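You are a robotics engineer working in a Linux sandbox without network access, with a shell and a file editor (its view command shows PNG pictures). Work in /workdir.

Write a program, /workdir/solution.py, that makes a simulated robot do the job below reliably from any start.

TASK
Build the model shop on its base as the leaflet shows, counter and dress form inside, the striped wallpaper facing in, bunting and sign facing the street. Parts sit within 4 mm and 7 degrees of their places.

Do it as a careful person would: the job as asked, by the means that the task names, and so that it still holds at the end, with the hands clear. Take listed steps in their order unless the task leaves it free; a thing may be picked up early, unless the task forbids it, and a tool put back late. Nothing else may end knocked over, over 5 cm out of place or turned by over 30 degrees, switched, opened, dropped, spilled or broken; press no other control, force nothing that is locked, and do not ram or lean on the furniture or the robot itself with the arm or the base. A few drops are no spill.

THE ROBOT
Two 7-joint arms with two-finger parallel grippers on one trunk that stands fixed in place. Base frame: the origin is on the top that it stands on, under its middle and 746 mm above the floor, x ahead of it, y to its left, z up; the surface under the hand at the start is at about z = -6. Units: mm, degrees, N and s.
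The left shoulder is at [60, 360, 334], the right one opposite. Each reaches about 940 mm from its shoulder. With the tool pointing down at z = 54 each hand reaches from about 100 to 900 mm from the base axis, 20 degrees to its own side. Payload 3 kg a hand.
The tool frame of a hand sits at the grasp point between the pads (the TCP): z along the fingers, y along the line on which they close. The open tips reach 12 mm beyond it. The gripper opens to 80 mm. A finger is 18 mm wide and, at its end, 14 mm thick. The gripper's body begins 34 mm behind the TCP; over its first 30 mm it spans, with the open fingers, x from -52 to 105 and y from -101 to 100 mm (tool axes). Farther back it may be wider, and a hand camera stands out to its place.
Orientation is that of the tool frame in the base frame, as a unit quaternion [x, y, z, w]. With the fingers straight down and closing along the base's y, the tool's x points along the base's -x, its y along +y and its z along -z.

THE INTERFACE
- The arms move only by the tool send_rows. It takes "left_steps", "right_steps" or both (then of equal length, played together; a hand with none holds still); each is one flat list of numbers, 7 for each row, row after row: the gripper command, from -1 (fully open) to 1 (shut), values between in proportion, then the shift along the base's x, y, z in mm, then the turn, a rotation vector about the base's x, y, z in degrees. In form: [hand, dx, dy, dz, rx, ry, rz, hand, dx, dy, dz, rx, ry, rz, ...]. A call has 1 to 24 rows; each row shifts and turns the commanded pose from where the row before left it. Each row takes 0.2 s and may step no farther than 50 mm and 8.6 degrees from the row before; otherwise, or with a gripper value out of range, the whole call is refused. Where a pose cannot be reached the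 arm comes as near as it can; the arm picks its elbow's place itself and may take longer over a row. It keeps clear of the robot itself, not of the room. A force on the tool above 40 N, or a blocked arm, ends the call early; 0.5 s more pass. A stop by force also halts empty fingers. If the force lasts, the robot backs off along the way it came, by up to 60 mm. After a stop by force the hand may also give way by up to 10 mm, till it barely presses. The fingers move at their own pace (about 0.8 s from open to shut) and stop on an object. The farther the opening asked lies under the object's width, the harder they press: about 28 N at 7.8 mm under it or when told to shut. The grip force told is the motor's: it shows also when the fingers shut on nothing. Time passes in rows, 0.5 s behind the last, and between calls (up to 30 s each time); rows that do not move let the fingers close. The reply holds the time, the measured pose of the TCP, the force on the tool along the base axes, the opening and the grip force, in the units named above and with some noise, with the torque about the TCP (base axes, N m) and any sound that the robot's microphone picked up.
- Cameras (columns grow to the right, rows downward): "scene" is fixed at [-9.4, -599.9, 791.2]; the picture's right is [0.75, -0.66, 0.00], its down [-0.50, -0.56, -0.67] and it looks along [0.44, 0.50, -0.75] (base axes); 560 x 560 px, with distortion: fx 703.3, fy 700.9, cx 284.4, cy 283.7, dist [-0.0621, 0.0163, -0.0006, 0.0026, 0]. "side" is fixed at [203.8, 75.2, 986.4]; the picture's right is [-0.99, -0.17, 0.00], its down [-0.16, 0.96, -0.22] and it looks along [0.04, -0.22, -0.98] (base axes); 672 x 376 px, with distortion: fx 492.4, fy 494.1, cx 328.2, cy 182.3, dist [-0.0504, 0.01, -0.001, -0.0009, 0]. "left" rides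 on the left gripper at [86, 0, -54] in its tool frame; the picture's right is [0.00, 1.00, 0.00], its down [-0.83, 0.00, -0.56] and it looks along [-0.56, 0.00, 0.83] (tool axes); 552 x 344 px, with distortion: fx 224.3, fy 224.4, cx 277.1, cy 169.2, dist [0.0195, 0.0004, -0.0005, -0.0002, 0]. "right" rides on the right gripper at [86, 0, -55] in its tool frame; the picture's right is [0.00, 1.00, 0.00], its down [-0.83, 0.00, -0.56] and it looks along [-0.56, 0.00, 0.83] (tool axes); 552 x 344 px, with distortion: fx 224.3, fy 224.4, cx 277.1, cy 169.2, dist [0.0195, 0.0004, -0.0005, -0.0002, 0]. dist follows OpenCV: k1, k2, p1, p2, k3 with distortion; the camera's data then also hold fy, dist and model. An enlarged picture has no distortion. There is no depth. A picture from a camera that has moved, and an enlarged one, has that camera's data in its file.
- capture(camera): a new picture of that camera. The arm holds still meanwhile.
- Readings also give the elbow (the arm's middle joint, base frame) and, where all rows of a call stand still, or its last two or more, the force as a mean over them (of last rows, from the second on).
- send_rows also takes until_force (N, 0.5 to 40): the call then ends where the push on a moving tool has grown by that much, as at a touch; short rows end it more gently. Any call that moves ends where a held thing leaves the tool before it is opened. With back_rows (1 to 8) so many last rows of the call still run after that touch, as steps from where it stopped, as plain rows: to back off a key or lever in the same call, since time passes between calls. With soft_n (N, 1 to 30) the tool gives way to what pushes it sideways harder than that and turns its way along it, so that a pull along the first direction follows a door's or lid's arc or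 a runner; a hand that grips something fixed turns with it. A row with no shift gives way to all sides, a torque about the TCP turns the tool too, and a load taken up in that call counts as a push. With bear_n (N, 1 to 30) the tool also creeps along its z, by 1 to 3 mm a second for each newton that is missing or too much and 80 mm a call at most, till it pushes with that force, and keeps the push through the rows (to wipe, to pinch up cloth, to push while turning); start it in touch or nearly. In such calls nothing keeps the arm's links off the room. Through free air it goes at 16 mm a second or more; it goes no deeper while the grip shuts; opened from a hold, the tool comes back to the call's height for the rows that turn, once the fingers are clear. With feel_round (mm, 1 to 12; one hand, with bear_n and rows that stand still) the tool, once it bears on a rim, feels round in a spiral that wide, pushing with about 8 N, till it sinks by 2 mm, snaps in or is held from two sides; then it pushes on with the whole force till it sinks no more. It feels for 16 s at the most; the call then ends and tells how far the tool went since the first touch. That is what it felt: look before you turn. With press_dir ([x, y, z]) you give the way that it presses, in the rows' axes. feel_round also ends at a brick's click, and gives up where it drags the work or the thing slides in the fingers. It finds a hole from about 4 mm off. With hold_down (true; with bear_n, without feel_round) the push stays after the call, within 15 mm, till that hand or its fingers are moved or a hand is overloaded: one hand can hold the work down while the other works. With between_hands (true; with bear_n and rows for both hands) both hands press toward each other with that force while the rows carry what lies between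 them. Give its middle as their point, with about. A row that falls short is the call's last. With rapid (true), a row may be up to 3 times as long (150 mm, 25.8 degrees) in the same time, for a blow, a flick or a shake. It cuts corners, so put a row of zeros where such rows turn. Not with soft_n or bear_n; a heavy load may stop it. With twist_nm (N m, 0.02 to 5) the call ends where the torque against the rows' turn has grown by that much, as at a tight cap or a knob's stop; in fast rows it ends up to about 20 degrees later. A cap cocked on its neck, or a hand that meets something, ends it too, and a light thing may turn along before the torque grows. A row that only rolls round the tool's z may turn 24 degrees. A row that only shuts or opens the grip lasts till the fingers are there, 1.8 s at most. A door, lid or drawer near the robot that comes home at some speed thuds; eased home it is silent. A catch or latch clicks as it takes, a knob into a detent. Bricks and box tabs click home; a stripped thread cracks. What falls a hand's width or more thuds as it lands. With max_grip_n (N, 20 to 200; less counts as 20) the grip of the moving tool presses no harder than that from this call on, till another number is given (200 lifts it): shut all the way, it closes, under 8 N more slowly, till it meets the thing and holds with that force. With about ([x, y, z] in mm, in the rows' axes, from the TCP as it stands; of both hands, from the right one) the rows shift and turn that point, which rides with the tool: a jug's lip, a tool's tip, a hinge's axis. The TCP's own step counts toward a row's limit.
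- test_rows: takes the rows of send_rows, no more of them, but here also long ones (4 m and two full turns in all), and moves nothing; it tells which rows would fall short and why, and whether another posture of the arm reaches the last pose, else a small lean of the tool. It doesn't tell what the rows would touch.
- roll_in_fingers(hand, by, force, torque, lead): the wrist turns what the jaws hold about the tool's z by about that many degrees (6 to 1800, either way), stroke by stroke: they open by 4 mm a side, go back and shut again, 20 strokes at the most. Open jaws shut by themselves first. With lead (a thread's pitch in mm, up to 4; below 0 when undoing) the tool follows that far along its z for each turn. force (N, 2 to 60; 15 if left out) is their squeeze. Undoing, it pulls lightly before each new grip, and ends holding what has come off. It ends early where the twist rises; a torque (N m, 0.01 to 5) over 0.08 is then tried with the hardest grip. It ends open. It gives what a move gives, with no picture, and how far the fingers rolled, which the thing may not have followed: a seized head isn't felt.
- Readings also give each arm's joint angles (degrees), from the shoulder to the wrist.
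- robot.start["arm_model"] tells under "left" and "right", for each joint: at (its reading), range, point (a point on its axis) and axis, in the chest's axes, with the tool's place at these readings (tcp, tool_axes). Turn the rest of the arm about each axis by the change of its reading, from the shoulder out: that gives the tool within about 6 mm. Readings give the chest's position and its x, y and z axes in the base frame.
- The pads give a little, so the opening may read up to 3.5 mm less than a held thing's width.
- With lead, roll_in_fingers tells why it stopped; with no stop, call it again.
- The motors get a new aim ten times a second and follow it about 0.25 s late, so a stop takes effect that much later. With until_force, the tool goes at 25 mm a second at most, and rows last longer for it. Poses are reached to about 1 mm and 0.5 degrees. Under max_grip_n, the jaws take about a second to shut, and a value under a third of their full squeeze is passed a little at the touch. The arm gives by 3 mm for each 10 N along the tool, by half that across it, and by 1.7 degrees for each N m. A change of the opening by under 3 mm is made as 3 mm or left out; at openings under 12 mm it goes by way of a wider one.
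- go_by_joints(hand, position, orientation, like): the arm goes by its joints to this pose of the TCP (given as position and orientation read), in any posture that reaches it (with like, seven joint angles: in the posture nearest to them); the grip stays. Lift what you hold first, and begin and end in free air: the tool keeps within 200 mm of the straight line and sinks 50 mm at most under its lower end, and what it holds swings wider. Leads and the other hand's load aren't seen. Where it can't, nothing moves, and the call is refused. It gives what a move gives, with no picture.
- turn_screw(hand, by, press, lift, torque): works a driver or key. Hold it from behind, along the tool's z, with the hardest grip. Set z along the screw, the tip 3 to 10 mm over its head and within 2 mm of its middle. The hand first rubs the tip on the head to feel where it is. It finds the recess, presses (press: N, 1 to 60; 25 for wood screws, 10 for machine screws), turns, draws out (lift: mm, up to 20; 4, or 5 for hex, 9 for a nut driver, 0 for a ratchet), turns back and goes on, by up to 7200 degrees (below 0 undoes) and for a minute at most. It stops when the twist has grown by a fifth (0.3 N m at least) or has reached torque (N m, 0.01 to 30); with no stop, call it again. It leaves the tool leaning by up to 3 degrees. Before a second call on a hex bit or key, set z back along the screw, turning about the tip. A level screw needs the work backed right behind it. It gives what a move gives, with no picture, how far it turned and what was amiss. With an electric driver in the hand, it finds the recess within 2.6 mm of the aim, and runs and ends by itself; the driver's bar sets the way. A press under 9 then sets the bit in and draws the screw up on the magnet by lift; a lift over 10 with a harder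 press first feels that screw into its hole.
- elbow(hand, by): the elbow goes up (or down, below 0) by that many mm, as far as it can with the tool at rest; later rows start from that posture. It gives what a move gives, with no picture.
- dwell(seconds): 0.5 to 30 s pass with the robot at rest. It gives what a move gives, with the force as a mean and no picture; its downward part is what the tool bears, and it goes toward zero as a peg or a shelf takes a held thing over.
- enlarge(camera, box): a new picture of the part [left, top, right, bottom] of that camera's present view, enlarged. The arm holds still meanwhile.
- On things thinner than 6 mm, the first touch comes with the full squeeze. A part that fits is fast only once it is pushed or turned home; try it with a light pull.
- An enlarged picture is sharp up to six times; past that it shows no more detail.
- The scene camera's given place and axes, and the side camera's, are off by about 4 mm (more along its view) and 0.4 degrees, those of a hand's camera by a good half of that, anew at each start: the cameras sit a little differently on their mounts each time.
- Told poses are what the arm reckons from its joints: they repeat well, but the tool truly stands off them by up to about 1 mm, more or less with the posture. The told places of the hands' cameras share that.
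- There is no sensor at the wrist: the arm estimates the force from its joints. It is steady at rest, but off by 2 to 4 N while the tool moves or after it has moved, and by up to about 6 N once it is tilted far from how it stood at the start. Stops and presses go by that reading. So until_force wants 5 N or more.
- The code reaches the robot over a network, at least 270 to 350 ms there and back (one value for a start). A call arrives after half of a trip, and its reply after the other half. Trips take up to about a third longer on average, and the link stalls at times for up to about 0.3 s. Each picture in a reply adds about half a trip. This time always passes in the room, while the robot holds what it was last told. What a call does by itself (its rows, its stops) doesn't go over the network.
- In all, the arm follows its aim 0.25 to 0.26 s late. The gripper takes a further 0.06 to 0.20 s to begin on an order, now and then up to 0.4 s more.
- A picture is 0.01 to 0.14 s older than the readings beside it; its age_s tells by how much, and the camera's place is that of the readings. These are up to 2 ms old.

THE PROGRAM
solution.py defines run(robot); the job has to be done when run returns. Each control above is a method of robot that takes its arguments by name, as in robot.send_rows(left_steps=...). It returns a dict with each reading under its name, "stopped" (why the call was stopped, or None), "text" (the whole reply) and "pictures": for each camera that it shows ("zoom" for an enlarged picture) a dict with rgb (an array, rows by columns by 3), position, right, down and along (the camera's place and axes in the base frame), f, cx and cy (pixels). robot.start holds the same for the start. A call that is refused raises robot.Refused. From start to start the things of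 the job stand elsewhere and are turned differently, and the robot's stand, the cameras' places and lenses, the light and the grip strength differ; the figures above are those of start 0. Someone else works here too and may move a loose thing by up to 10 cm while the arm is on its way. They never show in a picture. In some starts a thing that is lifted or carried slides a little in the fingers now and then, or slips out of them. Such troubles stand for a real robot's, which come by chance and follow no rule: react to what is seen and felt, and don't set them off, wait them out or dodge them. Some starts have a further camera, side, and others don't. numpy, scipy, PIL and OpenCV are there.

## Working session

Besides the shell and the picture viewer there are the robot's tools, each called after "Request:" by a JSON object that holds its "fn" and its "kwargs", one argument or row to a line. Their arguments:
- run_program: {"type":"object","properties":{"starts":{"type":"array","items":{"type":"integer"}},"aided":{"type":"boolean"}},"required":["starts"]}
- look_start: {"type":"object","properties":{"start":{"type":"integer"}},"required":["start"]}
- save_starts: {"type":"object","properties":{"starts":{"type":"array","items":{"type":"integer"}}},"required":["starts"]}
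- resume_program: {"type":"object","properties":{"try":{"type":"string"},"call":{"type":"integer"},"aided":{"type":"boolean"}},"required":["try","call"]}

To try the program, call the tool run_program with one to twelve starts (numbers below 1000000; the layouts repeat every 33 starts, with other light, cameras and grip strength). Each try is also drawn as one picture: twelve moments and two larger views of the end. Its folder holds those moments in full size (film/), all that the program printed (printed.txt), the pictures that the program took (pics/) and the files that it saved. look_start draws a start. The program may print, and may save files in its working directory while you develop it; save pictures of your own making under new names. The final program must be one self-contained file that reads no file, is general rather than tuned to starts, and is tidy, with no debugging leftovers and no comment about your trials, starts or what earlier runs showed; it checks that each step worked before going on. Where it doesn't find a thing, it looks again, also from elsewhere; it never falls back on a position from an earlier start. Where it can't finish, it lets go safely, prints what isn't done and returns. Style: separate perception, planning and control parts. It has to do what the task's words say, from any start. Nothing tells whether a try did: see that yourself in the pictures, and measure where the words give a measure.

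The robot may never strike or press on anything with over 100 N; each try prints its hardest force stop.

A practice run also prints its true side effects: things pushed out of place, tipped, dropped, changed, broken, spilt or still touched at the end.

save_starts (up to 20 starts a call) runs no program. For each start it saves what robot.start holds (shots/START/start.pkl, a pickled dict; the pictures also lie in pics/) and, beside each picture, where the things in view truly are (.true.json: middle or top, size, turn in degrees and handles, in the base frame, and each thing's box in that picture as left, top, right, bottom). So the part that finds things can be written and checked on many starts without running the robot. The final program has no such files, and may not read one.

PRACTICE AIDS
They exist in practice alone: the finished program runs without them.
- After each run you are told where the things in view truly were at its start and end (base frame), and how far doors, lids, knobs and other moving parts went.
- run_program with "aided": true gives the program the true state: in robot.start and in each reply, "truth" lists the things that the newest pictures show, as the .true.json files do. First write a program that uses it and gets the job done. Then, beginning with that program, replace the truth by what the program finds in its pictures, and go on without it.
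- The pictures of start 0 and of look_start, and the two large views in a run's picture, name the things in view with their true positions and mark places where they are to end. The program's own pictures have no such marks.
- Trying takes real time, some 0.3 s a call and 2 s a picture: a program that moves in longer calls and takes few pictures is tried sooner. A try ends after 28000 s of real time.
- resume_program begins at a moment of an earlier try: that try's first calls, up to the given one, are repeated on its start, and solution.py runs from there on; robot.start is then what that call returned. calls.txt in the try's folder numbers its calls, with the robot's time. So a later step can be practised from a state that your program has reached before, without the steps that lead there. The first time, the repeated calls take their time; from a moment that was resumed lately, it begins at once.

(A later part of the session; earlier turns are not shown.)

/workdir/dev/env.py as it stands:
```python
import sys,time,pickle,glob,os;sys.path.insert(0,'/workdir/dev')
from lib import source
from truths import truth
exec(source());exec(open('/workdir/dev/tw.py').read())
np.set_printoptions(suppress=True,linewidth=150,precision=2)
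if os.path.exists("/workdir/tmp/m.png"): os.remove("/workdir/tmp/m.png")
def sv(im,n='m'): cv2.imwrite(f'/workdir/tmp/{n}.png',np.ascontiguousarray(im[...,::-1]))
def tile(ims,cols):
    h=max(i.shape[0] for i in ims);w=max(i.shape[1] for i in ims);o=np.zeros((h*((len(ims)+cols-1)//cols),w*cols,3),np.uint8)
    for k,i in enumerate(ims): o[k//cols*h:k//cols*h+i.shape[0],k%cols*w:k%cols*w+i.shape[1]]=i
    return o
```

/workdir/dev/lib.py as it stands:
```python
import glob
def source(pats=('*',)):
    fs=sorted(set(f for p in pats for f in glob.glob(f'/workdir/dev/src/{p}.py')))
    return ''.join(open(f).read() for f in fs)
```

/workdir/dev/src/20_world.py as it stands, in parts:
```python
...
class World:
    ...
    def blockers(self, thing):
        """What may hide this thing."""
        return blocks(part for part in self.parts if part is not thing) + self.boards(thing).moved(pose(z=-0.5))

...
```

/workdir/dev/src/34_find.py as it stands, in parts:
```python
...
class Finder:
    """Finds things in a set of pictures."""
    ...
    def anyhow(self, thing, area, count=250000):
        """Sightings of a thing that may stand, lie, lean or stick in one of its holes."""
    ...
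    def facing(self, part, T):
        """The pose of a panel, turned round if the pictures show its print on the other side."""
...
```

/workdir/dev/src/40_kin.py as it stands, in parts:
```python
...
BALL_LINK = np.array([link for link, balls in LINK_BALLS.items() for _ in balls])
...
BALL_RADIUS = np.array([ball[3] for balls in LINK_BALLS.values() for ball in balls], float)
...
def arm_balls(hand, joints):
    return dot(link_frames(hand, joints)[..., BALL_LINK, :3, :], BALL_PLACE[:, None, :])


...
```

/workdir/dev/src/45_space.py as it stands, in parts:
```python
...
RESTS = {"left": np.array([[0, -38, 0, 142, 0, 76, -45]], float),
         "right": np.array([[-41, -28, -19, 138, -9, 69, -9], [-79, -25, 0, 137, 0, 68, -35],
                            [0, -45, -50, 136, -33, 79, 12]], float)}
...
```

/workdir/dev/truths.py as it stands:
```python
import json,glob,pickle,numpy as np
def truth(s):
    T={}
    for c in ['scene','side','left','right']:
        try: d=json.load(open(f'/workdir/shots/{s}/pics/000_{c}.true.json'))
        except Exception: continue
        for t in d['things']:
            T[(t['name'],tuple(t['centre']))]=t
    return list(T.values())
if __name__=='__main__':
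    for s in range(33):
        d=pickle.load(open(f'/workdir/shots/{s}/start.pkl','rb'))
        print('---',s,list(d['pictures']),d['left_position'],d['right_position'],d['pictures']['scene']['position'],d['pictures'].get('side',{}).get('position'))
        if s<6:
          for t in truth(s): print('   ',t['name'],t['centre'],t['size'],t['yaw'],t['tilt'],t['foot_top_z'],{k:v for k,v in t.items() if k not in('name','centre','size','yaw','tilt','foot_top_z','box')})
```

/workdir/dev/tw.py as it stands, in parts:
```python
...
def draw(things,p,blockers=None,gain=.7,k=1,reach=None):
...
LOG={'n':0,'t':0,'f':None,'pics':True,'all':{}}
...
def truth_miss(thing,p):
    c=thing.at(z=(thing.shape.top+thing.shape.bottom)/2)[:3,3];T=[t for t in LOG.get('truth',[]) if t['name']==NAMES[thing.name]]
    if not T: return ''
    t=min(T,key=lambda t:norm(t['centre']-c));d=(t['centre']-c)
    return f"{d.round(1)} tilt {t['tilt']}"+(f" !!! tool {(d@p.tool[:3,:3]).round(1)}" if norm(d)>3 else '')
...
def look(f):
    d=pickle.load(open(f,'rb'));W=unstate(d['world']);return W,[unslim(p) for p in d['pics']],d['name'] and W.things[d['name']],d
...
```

Request:
{"fn": "run_program", "kwargs": {
  "starts": [0,1,2],
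  "aided": true
}}

```text
start 0: the program ran to its end; ended at 1183 s after 695 calls; force stops 0; side effects: none; picture: runs/027_start0/film.png
truly, at the start (base frame, mm): shop base middle [209.0, -181.0, 2.0], turned 176.0 degrees; shop counter middle [185.0, 16.0, 11.0], turned -26.0 degrees; dress form stand middle [351.0, -349.0, 17.0], turned -163.0 degrees; dress form middle [481.0, -227.0, 12.0], turned 15.0 degrees; long shop wall middle [480.0, 95.0, 42.0], turned -78.0 degrees; short shop wall middle [329.0, 113.0, 42.0], turned -78.0 degrees; short shop wall middle [395.0, 28.0, 42.0], turned -78.0 degrees; gate panel middle [377.0, 117.0, 42.0], turned -78.0 degrees; window panel middle [432.0, 85.0, 42.0], turned -78.0 degrees; shop roof middle [458.0, -117.0, 4.0], turned 14.0 degrees; shop sign middle [283.0, 93.0, 17.0], turned -78.0 degrees; chimney middle [400.0, -410.0, 12.0], turned 180.0 degrees; rose pot middle [320.0, -71.0, 10.0], turned -118.0 degrees; rose pot middle [369.0, -298.0, 10.0], turned -177.0 degrees; street lamp middle [301.0, 9.0, 45.0], turned -78.0 degrees; shop leaflet middle [692.0, -119.0, 122.0], turned -91.0 degrees
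truly, at the end (base frame, mm): shop base middle [209.0, -181.0, 2.0], turned 176.0 degrees; shop counter middle [239.0, -211.0, 16.0], turned -4.0 degrees; dress form stand middle [178.0, -200.0, 23.0], turned 33.0 degrees; dress form middle [177.0, -201.0, 49.0], turned -8.0 degrees; long shop wall middle [206.0, -231.0, 42.0], turned 176.0 degrees; short shop wall middle [286.0, -210.0, 42.0], turned 86.0 degrees; short shop wall middle [130.0, -199.0, 42.0], turned -94.0 degrees; gate panel middle [260.0, -182.0, 42.0], turned 176.0 degrees; window panel middle [180.0, -176.0, 42.0], turned 176.0 degrees; shop roof middle [207.0, -205.0, 88.0], turned 176.0 degrees; shop sign middle [221.0, -189.0, 106.0], turned 176.0 degrees; chimney middle [148.0, -212.0, 106.0], turned 176.0 degrees; rose pot middle [231.0, -144.0, 16.0], turned -75.0 degrees; rose pot middle [295.0, -149.0, 16.0], turned -149.0 degrees; street lamp middle [129.0, -134.0, 45.0], turned -19.0 degrees; book cover middle [297.0, -526.0, 8.0], turned -93.0 degrees
t 1182.1 BAD []

start 1: the program ran to its end; ended at 1641 s after 762 calls; force stops 0; side effects: pressed on wallx+ with the arm or base; picture: runs/027_start1/film.png
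truly, at the start (base frame, mm): shop base middle [267.0, -363.0, 3.0], turned -80.0 degrees; shop counter middle [275.0, -586.0, 11.0], turned -174.0 degrees; dress form stand middle [530.0, -143.0, 17.0], turned 101.0 degrees; dress form middle [58.0, -593.0, 12.0], turned 22.0 degrees; long shop wall middle [325.0, -159.0, 39.0], turned -109.0 degrees; short shop wall middle [218.0, -78.0, 39.0], turned -109.0 degrees; short shop wall middle [231.0, -172.0, 39.0], turned -109.0 degrees; gate panel middle [256.0, -96.0, 39.0], turned -109.0 degrees; window panel middle [285.0, -146.0, 39.0], turned -109.0 degrees; shop roof middle [444.0, -457.0, 5.0], turned -106.0 degrees; shop sign middle [175.0, -74.0, 17.0], turned -109.0 degrees; chimney middle [62.0, -540.0, 12.0], turned 158.0 degrees; rose pot middle [242.0, -524.0, 11.0], turned -89.0 degrees; rose pot middle [185.0, -532.0, 11.0], turned -172.0 degrees; street lamp middle [151.0, -145.0, 42.0], turned -109.0 degrees; pearl stud middle [459.0, 69.0, 6.0], turned 87.0 degrees
truly, at the end (base frame, mm): shop base middle [381.0, -306.0, 3.0], turned 23.0 degrees; shop counter middle [345.0, -294.0, 16.0], turned -156.0 degrees; dress form stand middle [398.0, -278.0, 22.0], turned 102.0 degrees; dress form middle [398.0, -278.0, 45.0], turned 108.0 degrees; long shop wall middle [363.0, -265.0, 39.0], turned 23.0 degrees; short shop wall middle [310.0, -314.0, 39.0], turned -67.0 degrees; short shop wall middle [436.0, -260.0, 39.0], turned 113.0 degrees; gate panel middle [256.0, -241.0, 7.0], turned 26.0 degrees; window panel middle [406.0, -298.0, 39.0], turned 23.0 degrees; shop roof middle [444.0, -457.0, 5.0], turned -106.0 degrees; shop sign middle [175.0, -74.0, 17.0], turned -109.0 degrees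; chimney middle [62.0, -540.0, 12.0], turned 158.0 degrees; rose pot middle [242.0, -524.0, 11.0], turned -89.0 degrees; rose pot middle [185.0, -532.0, 11.0], turned -172.0 degrees; street lamp middle [151.0, -146.0, 42.0], turned -109.0 degrees; medium petal cup middle [218.0, 53.0, 3.0], turned 161.0 degrees
Not done: the gate is not where it was.
Not done: there is no free way for the right arm.
Not done: there is no free way for the right arm.
Not done: no hand has a way to move the chimney.
Not done: no hand has a way to move the sign.
Not done: there is no free way for the right arm.
Not done: there is no free way for the right arm.
Not done: there is no free way for the right arm.
Not done: there is no free way for the right arm.
t 1641.0 BAD [('stand', [-86.5, 123.8, 0.4], 0, 0), ('dress form', [-86.4, 124.7, 0.1], 0, 0), ('long wall', [-78.9, 67.1, 0.4], 0, 103), ('left wall', [27.9, 29.1, 0.4], 0, 103), ('right wall', [-105.5, 30.4, 12.4], 0, 77), ('window', [-61.2, 151.1, 13.4], 0, 103), ('gate', [-76.8, 13.2, -31.6], 98, 106), ('roof', [123.3, 137.2, -74.4], 0, 26), ('chimney', [87.8, -262.8, -82.7], 0, 32), ('sign', [-289.3, -46.1, -78.1], 0, 29), ('lamp', [-307.4, -40.7, 0.6], 0, 0), ('left pot', [227.7, -18.6, -5.1], 0, 0), ('middle pot', [171.2, -18.6, -5.1], 0, 0)]

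start 2: the program ran to its end; ended at 2646 s after 1336 calls; force stops 0; side effects: none; picture: runs/027_start2/film.png
truly, at the start (base frame, mm): shop base middle [239.0, -171.0, -3.0], turned -89.0 degrees; shop counter middle [273.0, -352.0, 6.0], turned 84.0 degrees; dress form stand middle [115.0, 77.0, 12.0], turned 34.0 degrees; dress form middle [326.0, -179.0, 7.0], turned -95.0 degrees; long shop wall middle [402.0, 67.0, 35.0], turned -106.0 degrees; short shop wall middle [283.0, 147.0, 35.0], turned -106.0 degrees; short shop wall middle [302.0, 48.0, 35.0], turned -106.0 degrees; gate panel middle [325.0, 130.0, 35.0], turned -106.0 degrees; window panel middle [358.0, 79.0, 35.0], turned -106.0 degrees; shop roof middle [416.0, -298.0, -1.0], turned 125.0 degrees; shop sign middle [236.0, 150.0, 12.0], turned -106.0 degrees; chimney middle [92.0, -182.0, 7.0], turned 1.0 degrees; rose pot middle [466.0, -155.0, 6.0], turned -166.0 degrees; rose pot middle [193.0, -374.0, 6.0], turned 46.0 degrees; street lamp middle [214.0, 72.0, 38.0], turned -106.0 degrees; shop leaflet middle [618.0, -216.0, 122.0], turned -91.0 degrees
truly, at the end (base frame, mm): shop base middle [239.0, -171.0, -3.0], turned -89.0 degrees; shop counter middle [277.0, -138.0, 13.0], turned -85.0 degrees; dress form stand middle [114.0, 77.0, 12.0], turned 34.0 degrees; dress form middle [384.0, -106.0, 7.0], turned -95.0 degrees; long shop wall middle [402.0, 67.0, 35.0], turned -105.0 degrees; short shop wall middle [282.0, 147.0, 35.0], turned -106.0 degrees; short shop wall middle [303.0, 48.0, 35.0], turned -106.0 degrees; gate panel middle [324.0, 130.0, 35.0], turned -106.0 degrees; window panel middle [357.0, 79.0, 35.0], turned -106.0 degrees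; shop roof middle [369.0, -234.0, -1.0], turned -113.0 degrees; shop sign middle [236.0, 150.0, 12.0], turned -106.0 degrees; chimney middle [356.0, -289.0, 16.0], turned -22.0 degrees; rose pot middle [520.0, 104.0, 6.0], turned 180.0 degrees; rose pot middle [235.0, -375.0, 6.0], turned 40.0 degrees; street lamp middle [214.0, 73.0, 38.0], turned -105.0 degrees; shop leaflet middle [618.0, -216.0, 122.0], turned -91.0 degrees
Not done: the base is not where it was.
Not done: the stand is not where it was.
Not done: the dress form is not where it was.
Not done: the base is not where it was.
Not done: the rack is not where it was.
Not done: the base is not where it was.
Not done: the base is not where it was.
Not done: the base is not where it was.
Not done: the base is not where it was.
Not done: the base is not where it was.
Not done: no hand has a way to move the sign.
Not done: the base is not where it was.
Not done: the base is not where it was.
Not done: the base is not where it was.
Not done: the base is not where it was.
t 2645.4 BAD [('counter', [-2.0, 12.3, 2.1], 88, 4), ('stand', [-278.4, -140.9, -5.0], 0, 0), ('dress form', [-90.8, 125.9, -35.0], 0, 0), ('long wall', [-235.1, 119.6, -0.2], 0, 16), ('left wall', [-144.1, 45.6, -0.2], 0, 73), ('right wall', [-291.6, 45.6, -0.2], 0, 107), ('window', [-276.2, 125.4, -0.2], 0, 17), ('gate', [-251.0, 93.3, -0.2], 0, 17), ('roof', [65.3, 106.6, -79.9], 0, 24), ('chimney', [65.4, 82.6, -79.3], 0, 23), ('sign', [-308.9, -3.5, -83.8], 0, 17), ('lamp', [-323.2, 17.7, -0.2], 0, 0), ('left pot', [282.7, 28.8, -5.1], 0, 0), ('middle pot', [222.1, 28.8, -5.1], 0, 0)]
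```

```bash
cd /workdir && python3 dev/lg.py '027*' | cut -c1-600 | head -70
```

```text
# 027_start0
 <sighted rack 0.959 0.511 [ 0.3 -0. 0.1] tilt 0> <sighted roof 1.14 0.766 [ 0. 0.8 -0. ] tilt 0> <sighted counter 1.047 0.451 [ 1.3 0.3 -0.2] tilt 0> <sighted dress form 1.04 0.414 [ 1.2 0.2 -0. ] tilt 0> <sighted left pot 1.005 0.949 [ 1. 0.3 -1.4] tilt 0> <saved 1 close> <examined left pot 0.938 0.433 [ 0.8 0.6 -1. ] tilt 0> <sighted middle pot 0.964 0.626 [ 1. 0.8 -1.4] tilt 0> <sighted chimney 0.973 0.499 [0.5 0
189 stand left 1.7 L12.0: ^205 {210go_by_joints ['heard: thud', 'stopped (left hand): the held thing left the tool; the commanded pose is now the} <TROUBLE the stand is not where it was> <saved 3 wide> <saved 4 close> <examined stand 0.846 89.962 [-0.6 0.6 -0.8] tilt 90>
280 handover stand right 8.7: <inspected 0.706 [-0.75 -0.4 -1.58] [-0.18 -0.12 0.11]> <inspected 0.731 [ 1.07 -1.43 0.64] [0.71 0.41 0.75]> <inspected 0.688 [ 0.31 -0.47 -0.05] [-0.03 -0.02 -0.05]> <inspected 0.676 [-0.15 -0.2 0.41] [0.05 0.02 0.16]>
318 stand right 0.9 L0.0 to None: <inspected 0.65 [-0.47 0.63 -0.27] [ 0.47 0.36 -0. ]> p1 c0.72
407 dress form left 1.6 L0.0 to stand: ^423 {427send_rows [': the held thing left the tool; the commanded pose is now the measured one']} <TROUBLE the dress form is not where it was> <saved 5 wide> <saved 6 close> <examined dress form 1.032 0.446 [ 0.4 0.9 -0.6] tilt 0>
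717 gate left 1.2 L0.0: REF REF REF REF ^740 p0 c0.98 <aligned [ 0.52 -0.01 0.39 0.01 0.01 0.03] 0.9> <aligned [ 0.07 -0.58 0.78 0.01 0.01 -0.01] 0.853> <aligned [ 0.46 -0.17 0.53 0.01 -0. -0.09] 0.848> c0.95 c-1.00 c0.84 c0.99 c0.94 c0.96 c0.94 c0.97
840 chimney left 5.3 L22.0 to roof: ^856 p10 p10 p10 <aligned [ 0.75 -0.48 0.41 -0.01 0.05 0.03] 0.874> <inspected 0.473 [ 0.07 0.93 -0.58] [-0.34 0.02 0. ]> p9 p9 p8 p9 p9 <aligned [ 0.87 -0.78 0.45 -0.02 0.06 0.07] 0.852> <inspected 0.545 [ 0.05 0.57 -0.8 ] [ 0.77 -0.05 -0. ]> p-0 <centre [-0.93 0.23] -0.277> c0.78
943 sign left 1.9 L0.0 to roof: ^957 p0 <centre [-0.34 0.41] -0.218> c1.00
1086 middle pot left 3.5 L30.0: ^1110 p9 p9 p0 c0.67 <aligned [ 0.47 0.08 0.49 0.01 0.01 -0. ] 0.826> <aligned [ 0.24 -0.62 0.81 0.01 -0. -0.03] 0.634> <aligned [ 0.86 0.16 0.5 0. -0. -0.1 ] 0.643> c-1.00 c-1.00 c-1.00 c-1.00 c-1.00 c-1.00 c0.91 c-1.00 c1.00 c0.78 c1.00 c0.93 c0.85 c0.87
# 027_start1
 <sighted rack 0.919 0.592 [-0.8 0.2 0.2] tilt 0> <sighted roof 1.034 0.698 [-0. 0.7 0.4] tilt 0> <sighted counter 1.071 0.481 [ 0.1 0.5 -0. ] tilt 0> <sighted dress form 1.017 0.539 [0.1 0.3 0.3] tilt 0> <sighted left pot 0.992 0.971 [-0.5 -0.1 -0.2] tilt 0> <saved 1 close> <examined left pot 1.01 0.0 [-0.7 0.2 -0.2] tilt 0> <sighted middle pot 0.973 0.659 [ 0.1 -0.4 -0.2] tilt 0> <sighted chimney 0.951 0.536 [0.1 0
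166 counter right 6.1 L-22.0 to None: ^186 <inspected 0.486 [ 0.49 -0.2 -1.5 ] [ 0.2 0.43 -0. ]> p0 c0.84
222 counter left 1.8 L12.0: [010_cou 0.06/128 [78. 17.8 0.1] tilt 0 ] <TROUBLE the counter is not where it was> <saved 4 wide> <saved 5 close> <examined counter 1.038 0.0 [-0.2 0.3 -0. ] tilt 0>
333 slide base [114.6 70.5] 120.0: REF REF REF REF <saved 6 wide> <saved 7 close> <examined base 1.193 0.0 [0.1 0.2 0.2] tilt 0>
591 left wall left 1.5 L12.0: ^610 p7 p7 p7 <aligned [-0.4 0.52 0.49 -0.02 -0.02 -0.04] 0.949> <inspected 0.738 [ 0.21 -0.59 0.01] [ 0.01 0.01 -0. ]> p0 c1.00
669 right wall left 1.4 L0.0: ^684 p7 p7 p7 <aligned [ 0.22 0.27 -0.06 0.03 -0.12 -0.12] 0.944> <inspected 0.674 [ 0.24 -0.75 0.16] [0.14 0.11 0. ]> p0 c1.00
787 gate left 1.8 L-12.0: ^804 {809go_by_joints ['heard: thud', 'stopped (left hand): the held thing left the tool; the commanded pose is now the} <TROUBLE the gate is not where it was> <saved 8 wide> <saved 9 close> <examined gate 0.911 170.374 [ 7. 11.5 -25.8] tilt 98 !!! tool [19.9 -3.7 20.8]> <face gate -1.0 0.05>
848 rescue gate left 1.8 50.9 [ 0. -0.3 8.7]: [086_gat 0.20/102 [ 6.8 10.6 -25.8] tilt 98 ] <TROUBLE the gate is not where it was> <saved 10 wide> <saved 11 close> <examined gate 0.566 90.278 [134.6 46. 8.7] tilt 98 !!! tool [ 91.9 102.5 -37. ]> <saved 12 close> <examined gate 0.399 26.478 [ 83.3 154.6 -23.3] tilt 98 !!! tool [ 132.1 -116.9 -16.6]> <saved 13 close> <examined gate 0.488 15.679 [-84.4 -97.9 -34.8] tilt
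1126 rescue gate left 1.8 3.7 [-0.5 0. 8.7]: [087_gat 0.55/85 [ 12. 8.5 -32.4] tilt 98 ] [088_gat 0.37/158 [ 11.8 8.5 -32.6] tilt 98 ] <TROUBLE the gate is not where it was>
1149 rescue gate left 1.8 3.7 [-0.5 0. 8.7]: [089_gat 0.55/85 [ 11.9 8.3 -32.5] tilt 98 ] [090_gat 0.40/158 [ 11.8 8.3 -32.6] tilt 98 ] <TROUBLE the gate is not where it was> <saved 22 wide> <saved 23 close> <examined gate 0.461 88.868 [ -64.8 -106.5 -24.3] tilt 98 !!! tool [-119.8 34.6 24.3]> <saved 24 close> <examined gate 0.463 14.233 [-79.3 -84.3 -34.8] tilt 98 !!! tool [-115.6 8.7 34.3]> <saved 25 close> <examin
1453 rescue gate left 2.0 3.7 [-0.5 0. 8.7]: <TROUBLE there is no free way for the right arm>
1476 roof right 3.6 L-12.0: <TROUBLE there is no free way for the right arm>
1486 roof right 3.9 L12.0: <TROUBLE there is no free way for the right arm>
1491 roof right 4.9 L-12.0: <TROUBLE there is no free way for the right arm>
1496 roof right 5.3 L12.0: <TROUBLE there is no free way for the right arm> <TROUBLE no hand has a way to move the chimney> <TROUBLE no hand has a way to move the chimney> <TROUBLE no hand has a way to move the chimney> <TROUBLE no hand has a way to move the chimney> <TROUBLE no hand has a way to move the sign> <TROUBLE no hand has a way to move the sign> <TROUBLE no hand has a way to move the sign> <TROUBLE no hand 
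1502 lamp left 1.5 L0.0: <TROUBLE there is no free way for the right arm>
1520 lamp left 1.6 L0.0: <TROUBLE there is no free way for the right arm>
1529 lamp left 1.6 L0.0: <TROUBLE there is no free way for the right arm>
1539 lamp left 1.6 L0.0: <TROUBLE there is no free way for the right arm>
1548 left pot right 5.8 L30.0: <TROUBLE there is no free way for the right arm>
1559 left pot right 6.9 L30.0: <TROUBLE there is no free way for the right arm>
1566 left pot right 7.0 L30.0: <TROUBLE there is no free way for the right arm>
1572 left pot right 7.2 L-40.0: <TROUBLE there is no free way for the right arm>
1579 middle pot right 3.7 L30.0: <TROUBLE there is no free way for the right arm>
1586 middle pot right 3.7 L30.0: <TROUBLE there is no free way for the right arm>
1593 middle pot right 3.8 L30.0: <TROUBLE there is no free way for the right arm>
1600 middle pot right 4.1 L30.0: <TROUBLE there is no free way for the right arm>
1607 rescue gate left 1.8 3.7 [-0.5 0. 8.7]: <TROUBLE there is no free way for the right arm>
1613 rescue gate left 2.0 3.7 [-0.5 0. 8.7]: <TROUBLE there is no free way for the right arm>
1622 rescue gate left 2.1 50.9 [0. 0.8 8.8]: <TROUBLE there is no free way for the right arm>
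1632 rescue gate left 3.5 50.9 [ 0. 1.8 33.4]: <TROUBLE there is no free way for the right arm> <report there is no free way for the right arm>
# 027_start2
 <sighted rack 0.804 0.546 [ 0.9 -0.8 -0.4] tilt 0> <sighted roof 0.836 0.54 [ 1. -1.1 -0.4] tilt 0> <sighted counter 1.051 0.647 [ 0.6 -0.5 -0.2] tilt 0> <sighted dress form 0.79 0.407 [ 1. -0.4 0. ] tilt 0> <sighted left pot 0.829 0.684 [ 0.1 -0.3 -0.4] tilt 0> <saved 1 close> <examined left pot 0.852 3.702 [-0.4 0.7 -3.5] tilt 0 !!! tool [ 1.2 -0.8 3.3]> <sighted middle pot 0.655 0.605 [-84.4 -83.2 -0.4] tilt 0 !!
204 counter left 2.4 L12.0: [002_cou 0.02/128 [-12.2 -71.9 -0.1] tilt 0 ] <TROUBLE the counter is not where it was> <saved 5 wide> <saved 6 close> <examined counter 0.795 2.04 [-1.8 0. -4.4] tilt 0 !!! tool [-0.3 -0.7 4.7]>
276 counter right 5.3 L40.0: [003_cou 1.00/26 [-8.4 0.5 -4.5] tilt 0 ] [004_cou 0.97/92 [-8.8 0.6 -4.9] tilt 0 ] [005_cou 0.93/114 [-8.8 0.7 -5. ] tilt 0 ] ^293 [006_cou 0.95/39 [-8.9 0.4 -4.4] tilt 0 ] [007_bas 1.00/218 [-8.2 0.1 -4.8] tilt 0 ] [008_cou 0.74/39 [-9.2 -0.2 -4.6] tilt 1 ] [009_bas 0.19/354 [-8.3 -0.2 -1. ] tilt 0 ] <TROUBLE the base is not where it was> <saved 7 wide> <saved 8 close> <examined base 1.
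355 counter right 0.5 L38.9: [010_cou 0.95/39 [-9.1 0.5 -5.1] tilt 1 ] [011_bas 1.00/226 [-8. -0.1 -5. ] tilt 0 ] [012_cou 0.92/39 [-8.6 0.5 -5.2] tilt 2 ] [013_bas 0.21/327 [-7.5 -0.6 -1.1] tilt 0 ] <TROUBLE the base is not where it was> <saved 9 wide> <saved 10 close> <examined base 1.214 0.0 [ 0.3 -0.7 -0.4] tilt 0>
424 counter right 0.3 L37.8: [014_cou 0.96/39 [-8.8 0.2 -5.3] tilt 2 ] [015_bas 1.00/234 [-8. -0.2 -4.8] tilt 0 ] [016_cou 0.90/39 [-8.4 -0.3 -6.2] tilt 2 ] [017_bas 0.22/325 [-9.4 0.8 -1.5] tilt 0 ] <TROUBLE the base is not where it was>
452 counter right 0.4 L36.0 to None: [018_cou 0.90/39 [-8.1 4.9 -5.3] tilt 4 ] <SAG -30.03 -7.0> [019_cou 0.43/47 [-5.1 3.2 5.3] tilt 4 ] <inspected 0.323 [-6.58 3.58 -9.95] [ 9.49 17.62 0.1 ]> [020_cou 0.82/39 [-8. 4.4 -5.2] tilt 3 ] p6 <TROUBLE the counter does not go home> <SAG -28.501 -14.312> [021_cou 0.34/45 [-4.2 2.4 2.4] tilt 3 ] <inspected 0.256 [-9.07 4.89 -6.47] [10.74 19.93 -0.02]>
490 counter right 0.4 L37.7 to None: [022_cou 0.92/39 [-7.6 4.6 -5.7] tilt 2 ] <SAG -26.926 -7.122> [023_cou 0.43/48 [-5.4 3.2 5.1] tilt 2 ] <inspected 0.324 [-6.97 3.73 -9.97] [ 9.25 17.16 -0.03]> [024_cou 0.73/39 [-8.3 4.5 -5.7] tilt 3 ] p5 <TROUBLE the counter does not go home> <SAG -24.873 -2.587> [025_cou 0.46/33 [-11.2 6.2 -8.4] tilt 2 ] <inspected 0.317 [10.9 -5.91 5.88] [-16.21 -29.98 -0.07]>
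526 counter right 0.4 L37.5 to None: [026_cou 0.90/39 [-8.2 4.6 -5.2] tilt 2 ] <SAG -32.515 -14.743> [027_cou 0.37/58 [-6.1 2.7 8.4] tilt 2 ] <inspected 0.296 [ -5.22 2.85 -12.9 ] [ 5.46 10.11 0.02]> [028_cou 0.77/39 [-7.9 4.3 -4.9] tilt 3 ] p5 <TROUBLE the counter does not go home> <SAG -28.816 -6.174> [029_cou 0.41/34 [-10.1 6. -9.4] tilt 2 ] <inspected 0.284 [10.55 -5.65 6.24] [-16.07 -30.05 0.02]>
563 counter right 0.4 L37.9 to None: [030_cou 0.90/39 [-7.4 4.2 -5.6] tilt 2 ] <SAG -28.466 -9.009> [031_cou 0.40/46 [-5.3 3.1 5.3] tilt 2 ] <inspected 0.303 [-8.15 4.39 -9.2 ] [11.55 21.47 0.03]> [032_cou 0.75/39 [-7.6 4.7 -5.5] tilt 2 ] p5 <TROUBLE the counter does not go home>
592 stand right 2.6 L-22.0: [034_sta 0.14/188 [-5.9 -4.5 1.5] tilt 20 ] <TROUBLE the stand is not where it was> <saved 11 wide> <saved 12 close> <examined stand 0.932 0.726 [ 0.3 -0. -0.3] tilt 0>
649 stand right 2.5 L-22.0: [036_sta 0.20/184] <TROUBLE the stand is not where it was> <saved 13 wide> <saved 14 close> <examined stand 0.929 0.0 [ 0.4 0.2 -0.3] tilt 0>
714 stand right 2.6 L-22.0: [038_sta 0.11/196] <TROUBLE the stand is not where it was> <saved 15 wide> <saved 16 close> <examined stand 0.92 0.0 [-0.3 0.2 -0.3] tilt 0>
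778 stand right 2.6 L-22.0: [040_sta 0.14/194] <TROUBLE the stand is not where it was>
803 dress form left 0.7 L0.0 to None: ^830 <inspected 0.489 [-1.93 -3.93 1.88] [-1.59 0.75 0. ]> <SAG -61.251 58.912> p0 c0.87
865 dress form right 1.0 L0.0 to stand: [050_dre 0.29/263 [ 0.6 1.7 -3.7] tilt 0 ] <TROUBLE the dress form is not where it was> <saved 17 wide> <saved 18 close> <examined dress form 0.974 0.636 [-0.3 -0.4 0.2] tilt 0>
925 dress form right 1.0 L0.0 to stand: [052_dre 0.17/263] <TROUBLE the dress form is not where it was> <saved 19 wide> <saved 20 close> <examined dress form 0.943 0.539 [-0.3 -0.3 0.2] tilt 0>
989 dress form right 1.0 L0.0 to stand: [054_dre 0.13/263] <TROUBLE the dress form is not where it was> <saved 21 wide> <saved 22 close> <examined dress form 0.97 0.0 [-0.4 -0.1 0. ] tilt 0>
1055 dress form right 1.0 L0.0 to stand: [056_dre 0.22/263] <TROUBLE the dress form is not where it was>
1078 long wall left 0.7 L0.0: ^1096 [061_bas 0.32/528 [-9. -0.8 -0.4] tilt 0 ] <TROUBLE the base is not where it was> <saved 23 wide> <saved 24 all> <TROUBLE the base is not where it was> <saved 25 wide> <saved 26 all> <TROUBLE the base is not where it was> <saved 27 wide> <saved 28 all> <TROUBLE the base is not where it was>
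1130 left wall right 1.7 L12.0: [068_rac 0.39/135] <TROUBLE the rack is not where it was> <saved 29 wide> <saved 30 close> <examined rack 0.923 0.0 [ 0.2 -1. -0.4] tilt 0>
1186 left wall right 1.7 L12.0: [069_rac 0.43/138 [ 0.9 -1.3 -2.8] tilt 0 ] [070_rac 0.26/151] <TROUBLE the rack is not where it was> <saved 31 wide> <saved 32 close> <examined rack 0.925 0.0 [ 0.2 -0.9 -0.4] tilt 0>
1252 left wall right 1.7 L12.0: [071_rac 0.45/138 [ 0.9 -1.1 -2.8] tilt 0 ] [072_rac 0.29/141] <TROUBLE the rack is not where it was> <saved 33 wide> <saved 34 close> <examined rack 0.917 0.0 [ 0.3 -0.9 -0.4] tilt 0>
1318 left wall right 1.7 L12.0: [073_rac 0.46/138 [ 1.1 -1.2 -3.1] tilt 0 ] [074_rac 0.23/153] <TROUBLE the rack is not where it was>
1346 right wall left 1.5 L-12.0: ^1367 [079_bas 0.28/536 [-12.8 -1. -0.3] tilt 0 ] <TROUBLE the base is not where it was> <saved 35 wide> <saved 36 all> <TROUBLE the base is not where it was> <saved 37 wide> <saved 38 all> <TROUBLE the base is not where it was> <saved 39 wide> <saved 40 all> <TROUBLE the base is not where it was>
1416 window left 0.8 L0.0: ^1432 [090_bas 0.28/416 [-12.9 -1.1 -1. ] tilt 0 ] <TROUBLE the base is not where it was> <saved 41 wide> <saved 42 all> <TROUBLE the base is not where it was> <saved 43 wide> <saved 44 all> <TROUBLE the base is not where it was> <saved 45 wide> <saved 46 all> <TROUBLE the base is not where it was>
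1466 gate left 1.5 L0.0: ^1481 [101_bas 0.34/575 [-6.3 -0.7 -0.1] tilt 0 ] <TROUBLE the base is not where it was> <saved 47 wide> <saved 48 all> <TROUBLE the base is not where it was> <saved 49 wide> <saved 50 all> <TROUBLE the base is not where it was> <saved 51 wide> <saved 52 all> <TROUBLE the base is not where it was>
1515 counter right 2.5 L38.1: REF [108_cou 0.54/36 [ 3.5 -0.1 -3.7] tilt 36 ] [109_bas 0.31/122 [-9.3 -1.9 -0.5] tilt 0 ] <TROUBLE the base is not where it was> REF <saved 53 wide> <saved 54 close> <examined base 1.205 0.0 [ 0.2 -0.6 -0.4] tilt 0>
```

```bash
cd /workdir && grep -h calibrated runs/027*/log.txt; grep -n -i "REPLY\|REFUSED\|GO off" runs/027_start1/log.txt | grep -v "send_rows" | cut -c1-330 | sed -n 1,14p
```

```text
    61 calibrated right 6 1.072 [ 1.69  0.16  3.76 -0.02 -0.08  0.18] [-0.1  0.9 -0.5] tilt 0
    88 calibrated left 6 1.071 [ 1.16 -0.81 -1.29 -0.03 -0.15  0.02] [0.1 0.6 0.1] tilt 0
    65 calibrated right 6 0.943 [-1.25  1.25  1.71  0.01  0.05  0.03] [ 0.  -0.1 -0.2] tilt 0
    96 calibrated left 6 0.943 [ 0.62 -0.1  -0.71  0.17 -0.13 -0.03] [-0.1 -0.1  0.2] tilt 0
    73 calibrated right 6 1.011 [ 1.14  3.24 -6.5  -0.02  0.08  0.12] [ -0.1  -1.  -10. ] tilt 0 !!! tool [-3.   0.6  9.6]
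   106 calibrated left 6 1.011 [-1.52 -1.08  0.32 -0.16 -0.13 -0.03] [ 0.2 -0.4 -0.4] tilt 0
13:   150 GO off 8.574 None [ -27.   -2.    5.  128.  -13.   74. -170.] [-18.3, -1.7, -3.2, 127.8, -13.4, 73.8, -170.2]
55:   342 REFUSED go_by_joints {'hand': 'right', 'position': [190.3, -736.3, 420.1], 'like': [-39.4, -35.0, -25.2, 136.4, -16.6, 73.5, -11.4], 'orientation': [0.4, 0.9, -0.0, 0.0]} it found no way there; nothing moved
56:   342 REFUSED go_by_joints {'hand': 'right', 'position': [174.8, -745.2, 414.5], 'like': [-52.5, -31.6, -16.9, 136.6, -11.1, 71.7, -19.2], 'orientation': [0.4, 0.9, -0.0, 0.0]} it found no way there; nothing moved
57:   342 REFUSED go_by_joints {'hand': 'right', 'position': [166.8, -750.6, 408.6], 'like': [-59.0, -29.9, -12.7, 136.7, -8.3, 70.8, -23.1], 'orientation': [0.4, 0.9, -0.0, 0.0]} it found no way there; nothing moved
58:   345 REFUSED go_by_joints {'hand': 'right', 'position': [174.8, -745.2, 414.5], 'like': [-52.5, -31.6, -16.9, 136.6, -11.1, 71.7, -19.2], 'orientation': [0.4, 0.9, -0.0, 0.0]} it found no way there; nothing moved
184:   809   REPLY go_by_joints ['heard: thud', 'stopped (left hand): the held thing left the tool; the commanded pose is now the measured one']
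185:   809 GO off 80.3 stopped (left hand): the held thing left the tool; the commanded pose is now the measured one [61. 44.  6. 75.  9. 62. 84.] [48.8, 21.7, 20.3, 109.1, -8.8, 62.9, 3.7]
206:  1042 GO off 7.652 None [ 20.   6. -20. 138.   4.  36. -72.] [12.6, 5.8, -12.0, 138.6, 2.1, 35.5, -71.1]
242:  1376   REPLY go_by_joints ['the left forearm leant on something, up to 93 N', 'hardest press of base, trunk or arm so far: 52 N', 'stops so far: 1', 'stopped (left hand): the arm was blocked (forearm on something outside); the commanded pose is now the measured one']
243:  1376 GO off 32.708 stopped (left hand): the arm was blocked (forearm on something outside); the commanded pose is now the measured one [ 70. -66.  33. 154.  10. 116. -36.] [36.8, -54.5, 20.7, 149.2, 6.9, 98.7, -41.5]
244:  1378   REPLY go_by_joints ['the left forearm leant on something, up to 83 N', 'hardest press of base, trunk or arm so far: 52 N', 'stops so far: 2', 'stopped (left hand): the arm was blocked (forearm on something outside); the commanded pose is now the measured one']
245:  1378 GO off 16.754 stopped (left hand): the arm was blocked (forearm on something outside); the commanded pose is now the measured one [ 53. -60.  27. 152.   9. 107. -39.] [36.4, -57.0, 25.1, 149.6, 8.9, 101.2, -43.7]
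246:  1381   REPLY go_by_joints ['the left forearm leant on something, up to 348 N', 'hardest press of base, trunk or arm so far: 317 N', 'stops so far: 3', 'stopped (left hand): the arm was blocked (forearm on something outside); the commanded pose is now the measured one']
247:  1381 GO off 16.454 stopped (left hand): the arm was blocked (forearm on something outside); the commanded pose is now the measured one [ 53. -61.  29. 152.  10. 109. -40.] [36.5, -59.8, 29.2, 149.9, 10.4, 104.2, -44.8]
```

```bash
cd /workdir && cat dev/sv.py | head -40; ls runs | tr '\n' ' ' | cut -c1-1500
```

```text
exec(open('/workdir/dev/env.py').read())
RUNS=sorted(glob.glob('/workdir/runs/01[123]_start*'))
RUNS=[r for r in RUNS if os.path.exists(r+'/truth.pkl')]
def true_world(r):
    T=pickle.load(open(r+'/truth.pkl','rb'));W=World();fill_world(W,T,560);return W,T
def tiles(r,k): return [fetch(f'{r}/s{k}_{j}.pkl') for j in range(4)]
CAL=pickle.load(open('/workdir/tmp/cal.pkl','rb'))
def stations(r,cal=True):
    out=[]
    for k,h in enumerate(('left','left','right','right')):
        p=stitched(tiles(r,k));p.mount=CAL[r][0][h]*cal;out.append(p)
    return out
003_start0 004_start0 005_start0 006_start4 007_start4 008_start20 009_start0 010_start0 011_start1 011_start5 012_start34 012_start36 012_start37 012_start39 013_start40 013_start42 013_start43 013_start49 013_start52 013_start55 013_start59 013_start61 013_start63 013_start64 014_start0 015_start0 016_start0 017_start0 018_start0 019_start0 020_start0 021_start4 022_start1 022_start10 022_start17 022_start8 023_start1 023_start10 023_start17 023_start8 024_start11 024_start12 024_start13 024_start14 024_start15 024_start16 024_start18 024_start2 024_start3 024_start6 024_start7 024_start9 025_start1 026_start1 027_start0 027_start1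 027_start2 
```

```bash
cd /workdir && cat > tmp/a.py <<'E'
exec(open('/workdir/dev/env.py').read())
for h,q in [('left',[36.8,-54.5,20.7,149.2,6.9,98.7,-41.5]),('left',[36.4, -57.0, 25.1, 149.6, 8.9, 101.2, -43.7]),('left',[36.5, -59.8, 29.2, 149.9, 10.4, 104.2, -44.8]),('left',RESTS['left'][0])]+[('right',r) for r in RESTS['right']]:
    b=arm_balls(h,np.array(q));k=np.argmin(b[:,0]-BALL_RADIUS);print(h,q,(b-BALL_RADIUS[:,None]).min(0),(b+BALL_RADIUS[:,None]).max(0),BALL_LINK[k],b[k])
E
python3 tmp/a.py; sed -n 236,252p runs/027_start1/log.txt | cut -c1-200; ls runs/027_start1/film
```

```text
left [36.8, -54.5, 20.7, 149.2, 6.9, 98.7, -41.5] [-223.17   43.33  -28.  ] [274.7  553.47 706.82] 3 [-171.17  426.65  562.68]
left [36.4, -57.0, 25.1, 149.6, 8.9, 101.2, -43.7] [-236.8    33.25  -28.  ] [249.4  552.46 694.96] 3 [-184.8   429.76  547.04]
left [36.5, -59.8, 29.2, 149.9, 10.4, 104.2, -44.8] [-249.38   25.55  -28.  ] [223.48 553.89 682.01] 3 [-197.38  435.53  529.52]
left [  0. -38.   0. 142.   0.  76. -45.] [-152.61  230.    -28.  ] [490.46 490.   753.85] 3 [-97.61 360.   535.73]
right [-41. -28. -19. 138.  -9.  69.  -9.] [-119.84 -801.53  -28.  ] [ 328.25 -226.15  758.58] 4 [ -67.84 -359.63  640.46]
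right [-79. -25.   0. 137.   0.  68. -35.] [ -90.   -848.91  -28.  ] [ 249.15 -198.8   763.81] 0 [ -20. -360.   45.]
right [  0. -45. -50. 136. -33.  79.  12.] [-210.45 -799.28  -28.  ] [ 330.75 -230.    705.46] 4 [-158.45 -461.77  562.44]
  1329   saved 28 close
  1329 examined gate 0.497 6.621 [-308.6 -255.4  -34.1] tilt 98 !!! tool [-268.1 -297.9   32.2]
  1348   saved 29 close
  1348 examined gate 0.519 0.0 [ 21.  418.8 -26.2] tilt 98 !!! tool [ 364.4 -157.5  137.5]
  1364   saved 30 close
  1364 examined gate 0.486 1.339 [ 84.  415.3 -25.8] tilt 98 !!! tool [387.4 -98.5 142.9]
  1376   REPLY go_by_joints ['the left forearm leant on something, up to 93 N', 'hardest press of base, trunk or arm so far: 52 N', 'stops so far: 1', 'stopped (left hand): the arm was blocked (forear
  1376 GO off 32.708 stopped (left hand): the arm was blocked (forearm on something outside); the commanded pose is now the measured one [ 70. -66.  33. 154.  10. 116. -36.] [36.8, -54.5, 20.7, 149.2,
  1378   REPLY go_by_joints ['the left forearm leant on something, up to 83 N', 'hardest press of base, trunk or arm so far: 52 N', 'stops so far: 2', 'stopped (left hand): the arm was blocked (forear
  1378 GO off 16.754 stopped (left hand): the arm was blocked (forearm on something outside); the commanded pose is now the measured one [ 53. -60.  27. 152.   9. 107. -39.] [36.4, -57.0, 25.1, 149.6,
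  1381   REPLY go_by_joints ['the left forearm leant on something, up to 348 N', 'hardest press of base, trunk or arm so far: 317 N', 'stops so far: 3', 'stopped (left hand): the arm was blocked (fore
  1381 GO off 16.454 stopped (left hand): the arm was blocked (forearm on something outside); the commanded pose is now the measured one [ 53. -61.  29. 152.  10. 109. -40.] [36.5, -59.8, 29.2, 149.9,
  1384   REPLY go_by_joints ['the left forearm leant on something, up to 87 N', 'hardest press of base, trunk or arm so far: 317 N', 'stops so far: 4', 'stopped (left hand): the arm was blocked (forea
  1384 GO off 16.704 stopped (left hand): the arm was blocked (forearm on something outside); the commanded pose is now the measured one [ 53. -63.  31. 152.  10. 110. -40.] [36.3, -62.0, 31.9, 150.3,
  1421 GO off 6.042 None [ 42.  -6.  27. 134.  32.  41. -13.] [47.9, -5.4, 20.8, 133.9, 30.8, 40.4, -12.7]
  1444 GO off 23.035 None [ 39. -62.  44.  68.  18. 117.  16.] [56.2, -44.5, 59.4, 68.1, -4.9, 115.4, 33.3]
  1446 GO off 34.653 None [ 30. -63.  55.  77.  27. 106.  23.] [49.0, -33.1, 74.9, 78.3, -7.9, 100.7, 46.2]
00_0s.png
01_41s.png
02_120s.png
03_183s.png
04_258s.png
05_361s.png
06_559s.png
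07_774s.png
08_960s.png
09_1140s.png
10_1406s.png
11_1641s.png
```

View /workdir/runs/027_start1/film.png

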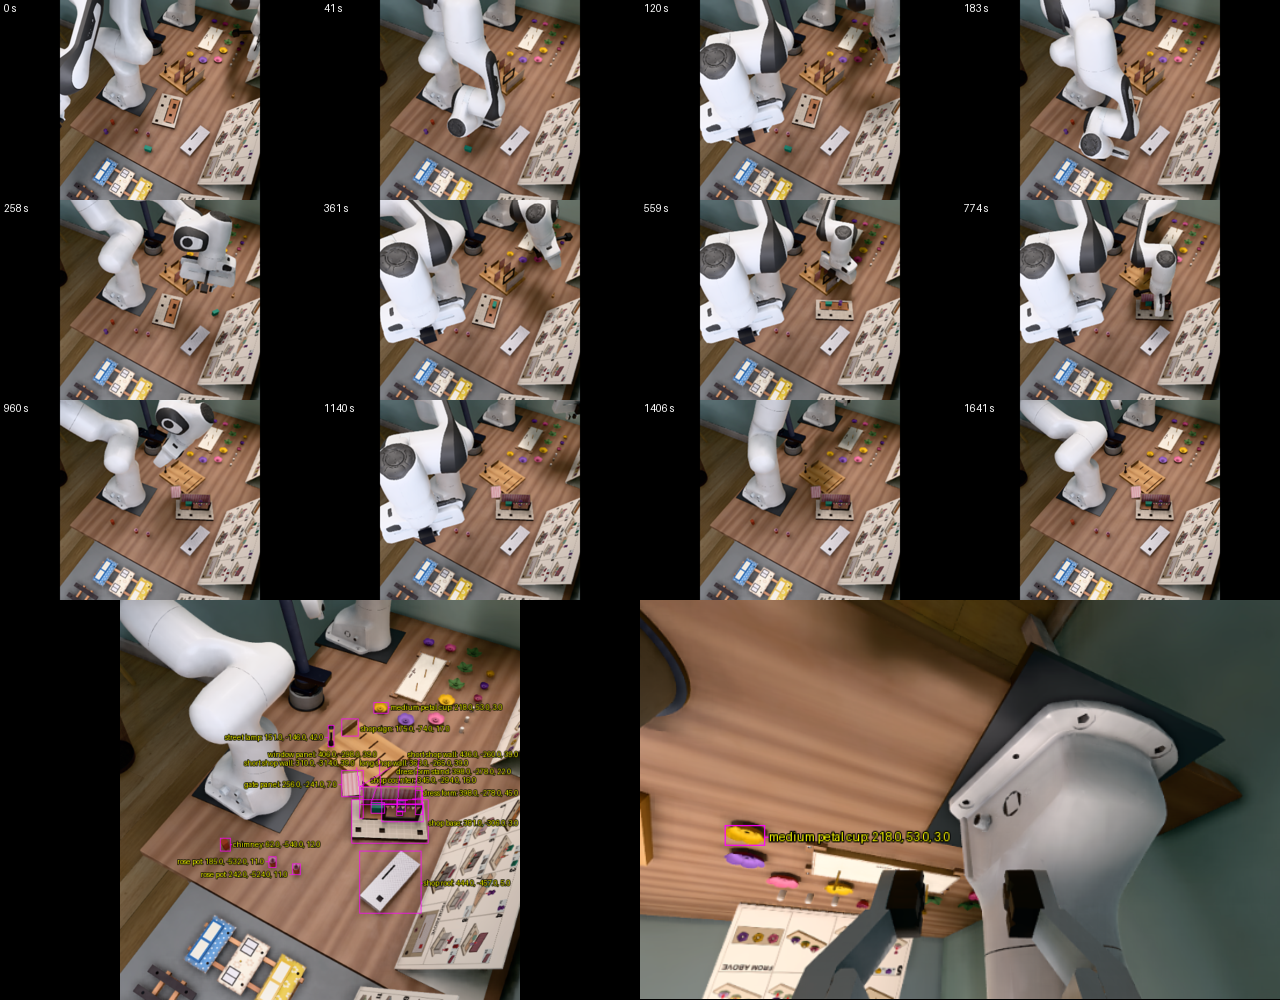

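```bash
cd /workdir && cat > dev/lk.py <<'E'
# python3 dev/lk.py RUN n [n..]: redo a saved search and draw the best sighting
exec(open('/workdir/dev/env.py').read())
run=glob.glob('/workdir/runs/'+sys.argv[1])[0];ims=[]
note=lambda *a:print('   ',*a)
for n in sys.argv[2:]:
    W,P,th,d=look(f'{run}/look{int(n):02d}.pkl');LOG['truth']=d['truth'];t=time.time();F=Finder(W,P)
    S=F.anyhow(th,d['area'],*{'close':[60000],'wide':[],'all':[800000]}[d['kind']]);print(n,d['kind'],th.name,len(P),round(time.time()-t),'s')
    for m,T in S[:4]: tw=replace(th,pose=T);print('  ',round(m,2),'tilt',round(tw.tilt),truth_miss(tw,P[0]).split('!')[0])
    if S and getattr(th,'printed',0): F.facing(th,S[0][1])
    for p in P:
        im=draw([replace(th,pose=T) for m,T in S[:1]],p,W.blockers(th));k=500/im.shape[1];ims.append(cv2.resize(im,None,fx=k,fy=k,interpolation=cv2.INTER_AREA))
sv(tile(ims,3))
E
python3 dev/lk.py 027_start1 8 9 10
```

```text
8 wide gate 3 6 s
   0.94 tilt 98 [-0.   0.8 -0.3] tilt 98
   0.63 tilt 4 [-145.7    1.7  -40. ] tilt 98 
   0.6 tilt 7 [-121.6   14.1  -41.5] tilt 98 
   0.59 tilt 16 [  9.7   8.2 -24.1] tilt 98 
      face gate 1.0 0.11397645
      face gate 1.0 0.116291106
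      face gate 1.0 0.08552569
9 close gate 3 3 s
   0.9 tilt 172 [ 13.1   6.5 -21.8] tilt 98 
   0.82 tilt 12 [  9.3   3.7 -23.5] tilt 98 
   0.82 tilt 9 [  8.5  -0.7 -36.9] tilt 98 
   0.81 tilt 175 [ 10.3   3.9 -36.9] tilt 98 
      face gate -1.0 0.004484728
10 wide gate 3 6 s
   0.66 tilt 87 [-74.5 -97.1 -23.5] tilt 98 
   0.66 tilt 90 [135.8  45.9   9. ] tilt 98 
   0.66 tilt 95 [-73.7 -94.3 -26.7] tilt 98 
   0.63 tilt 87 [-68.3 -78.4 -23.9] tilt 98 
```

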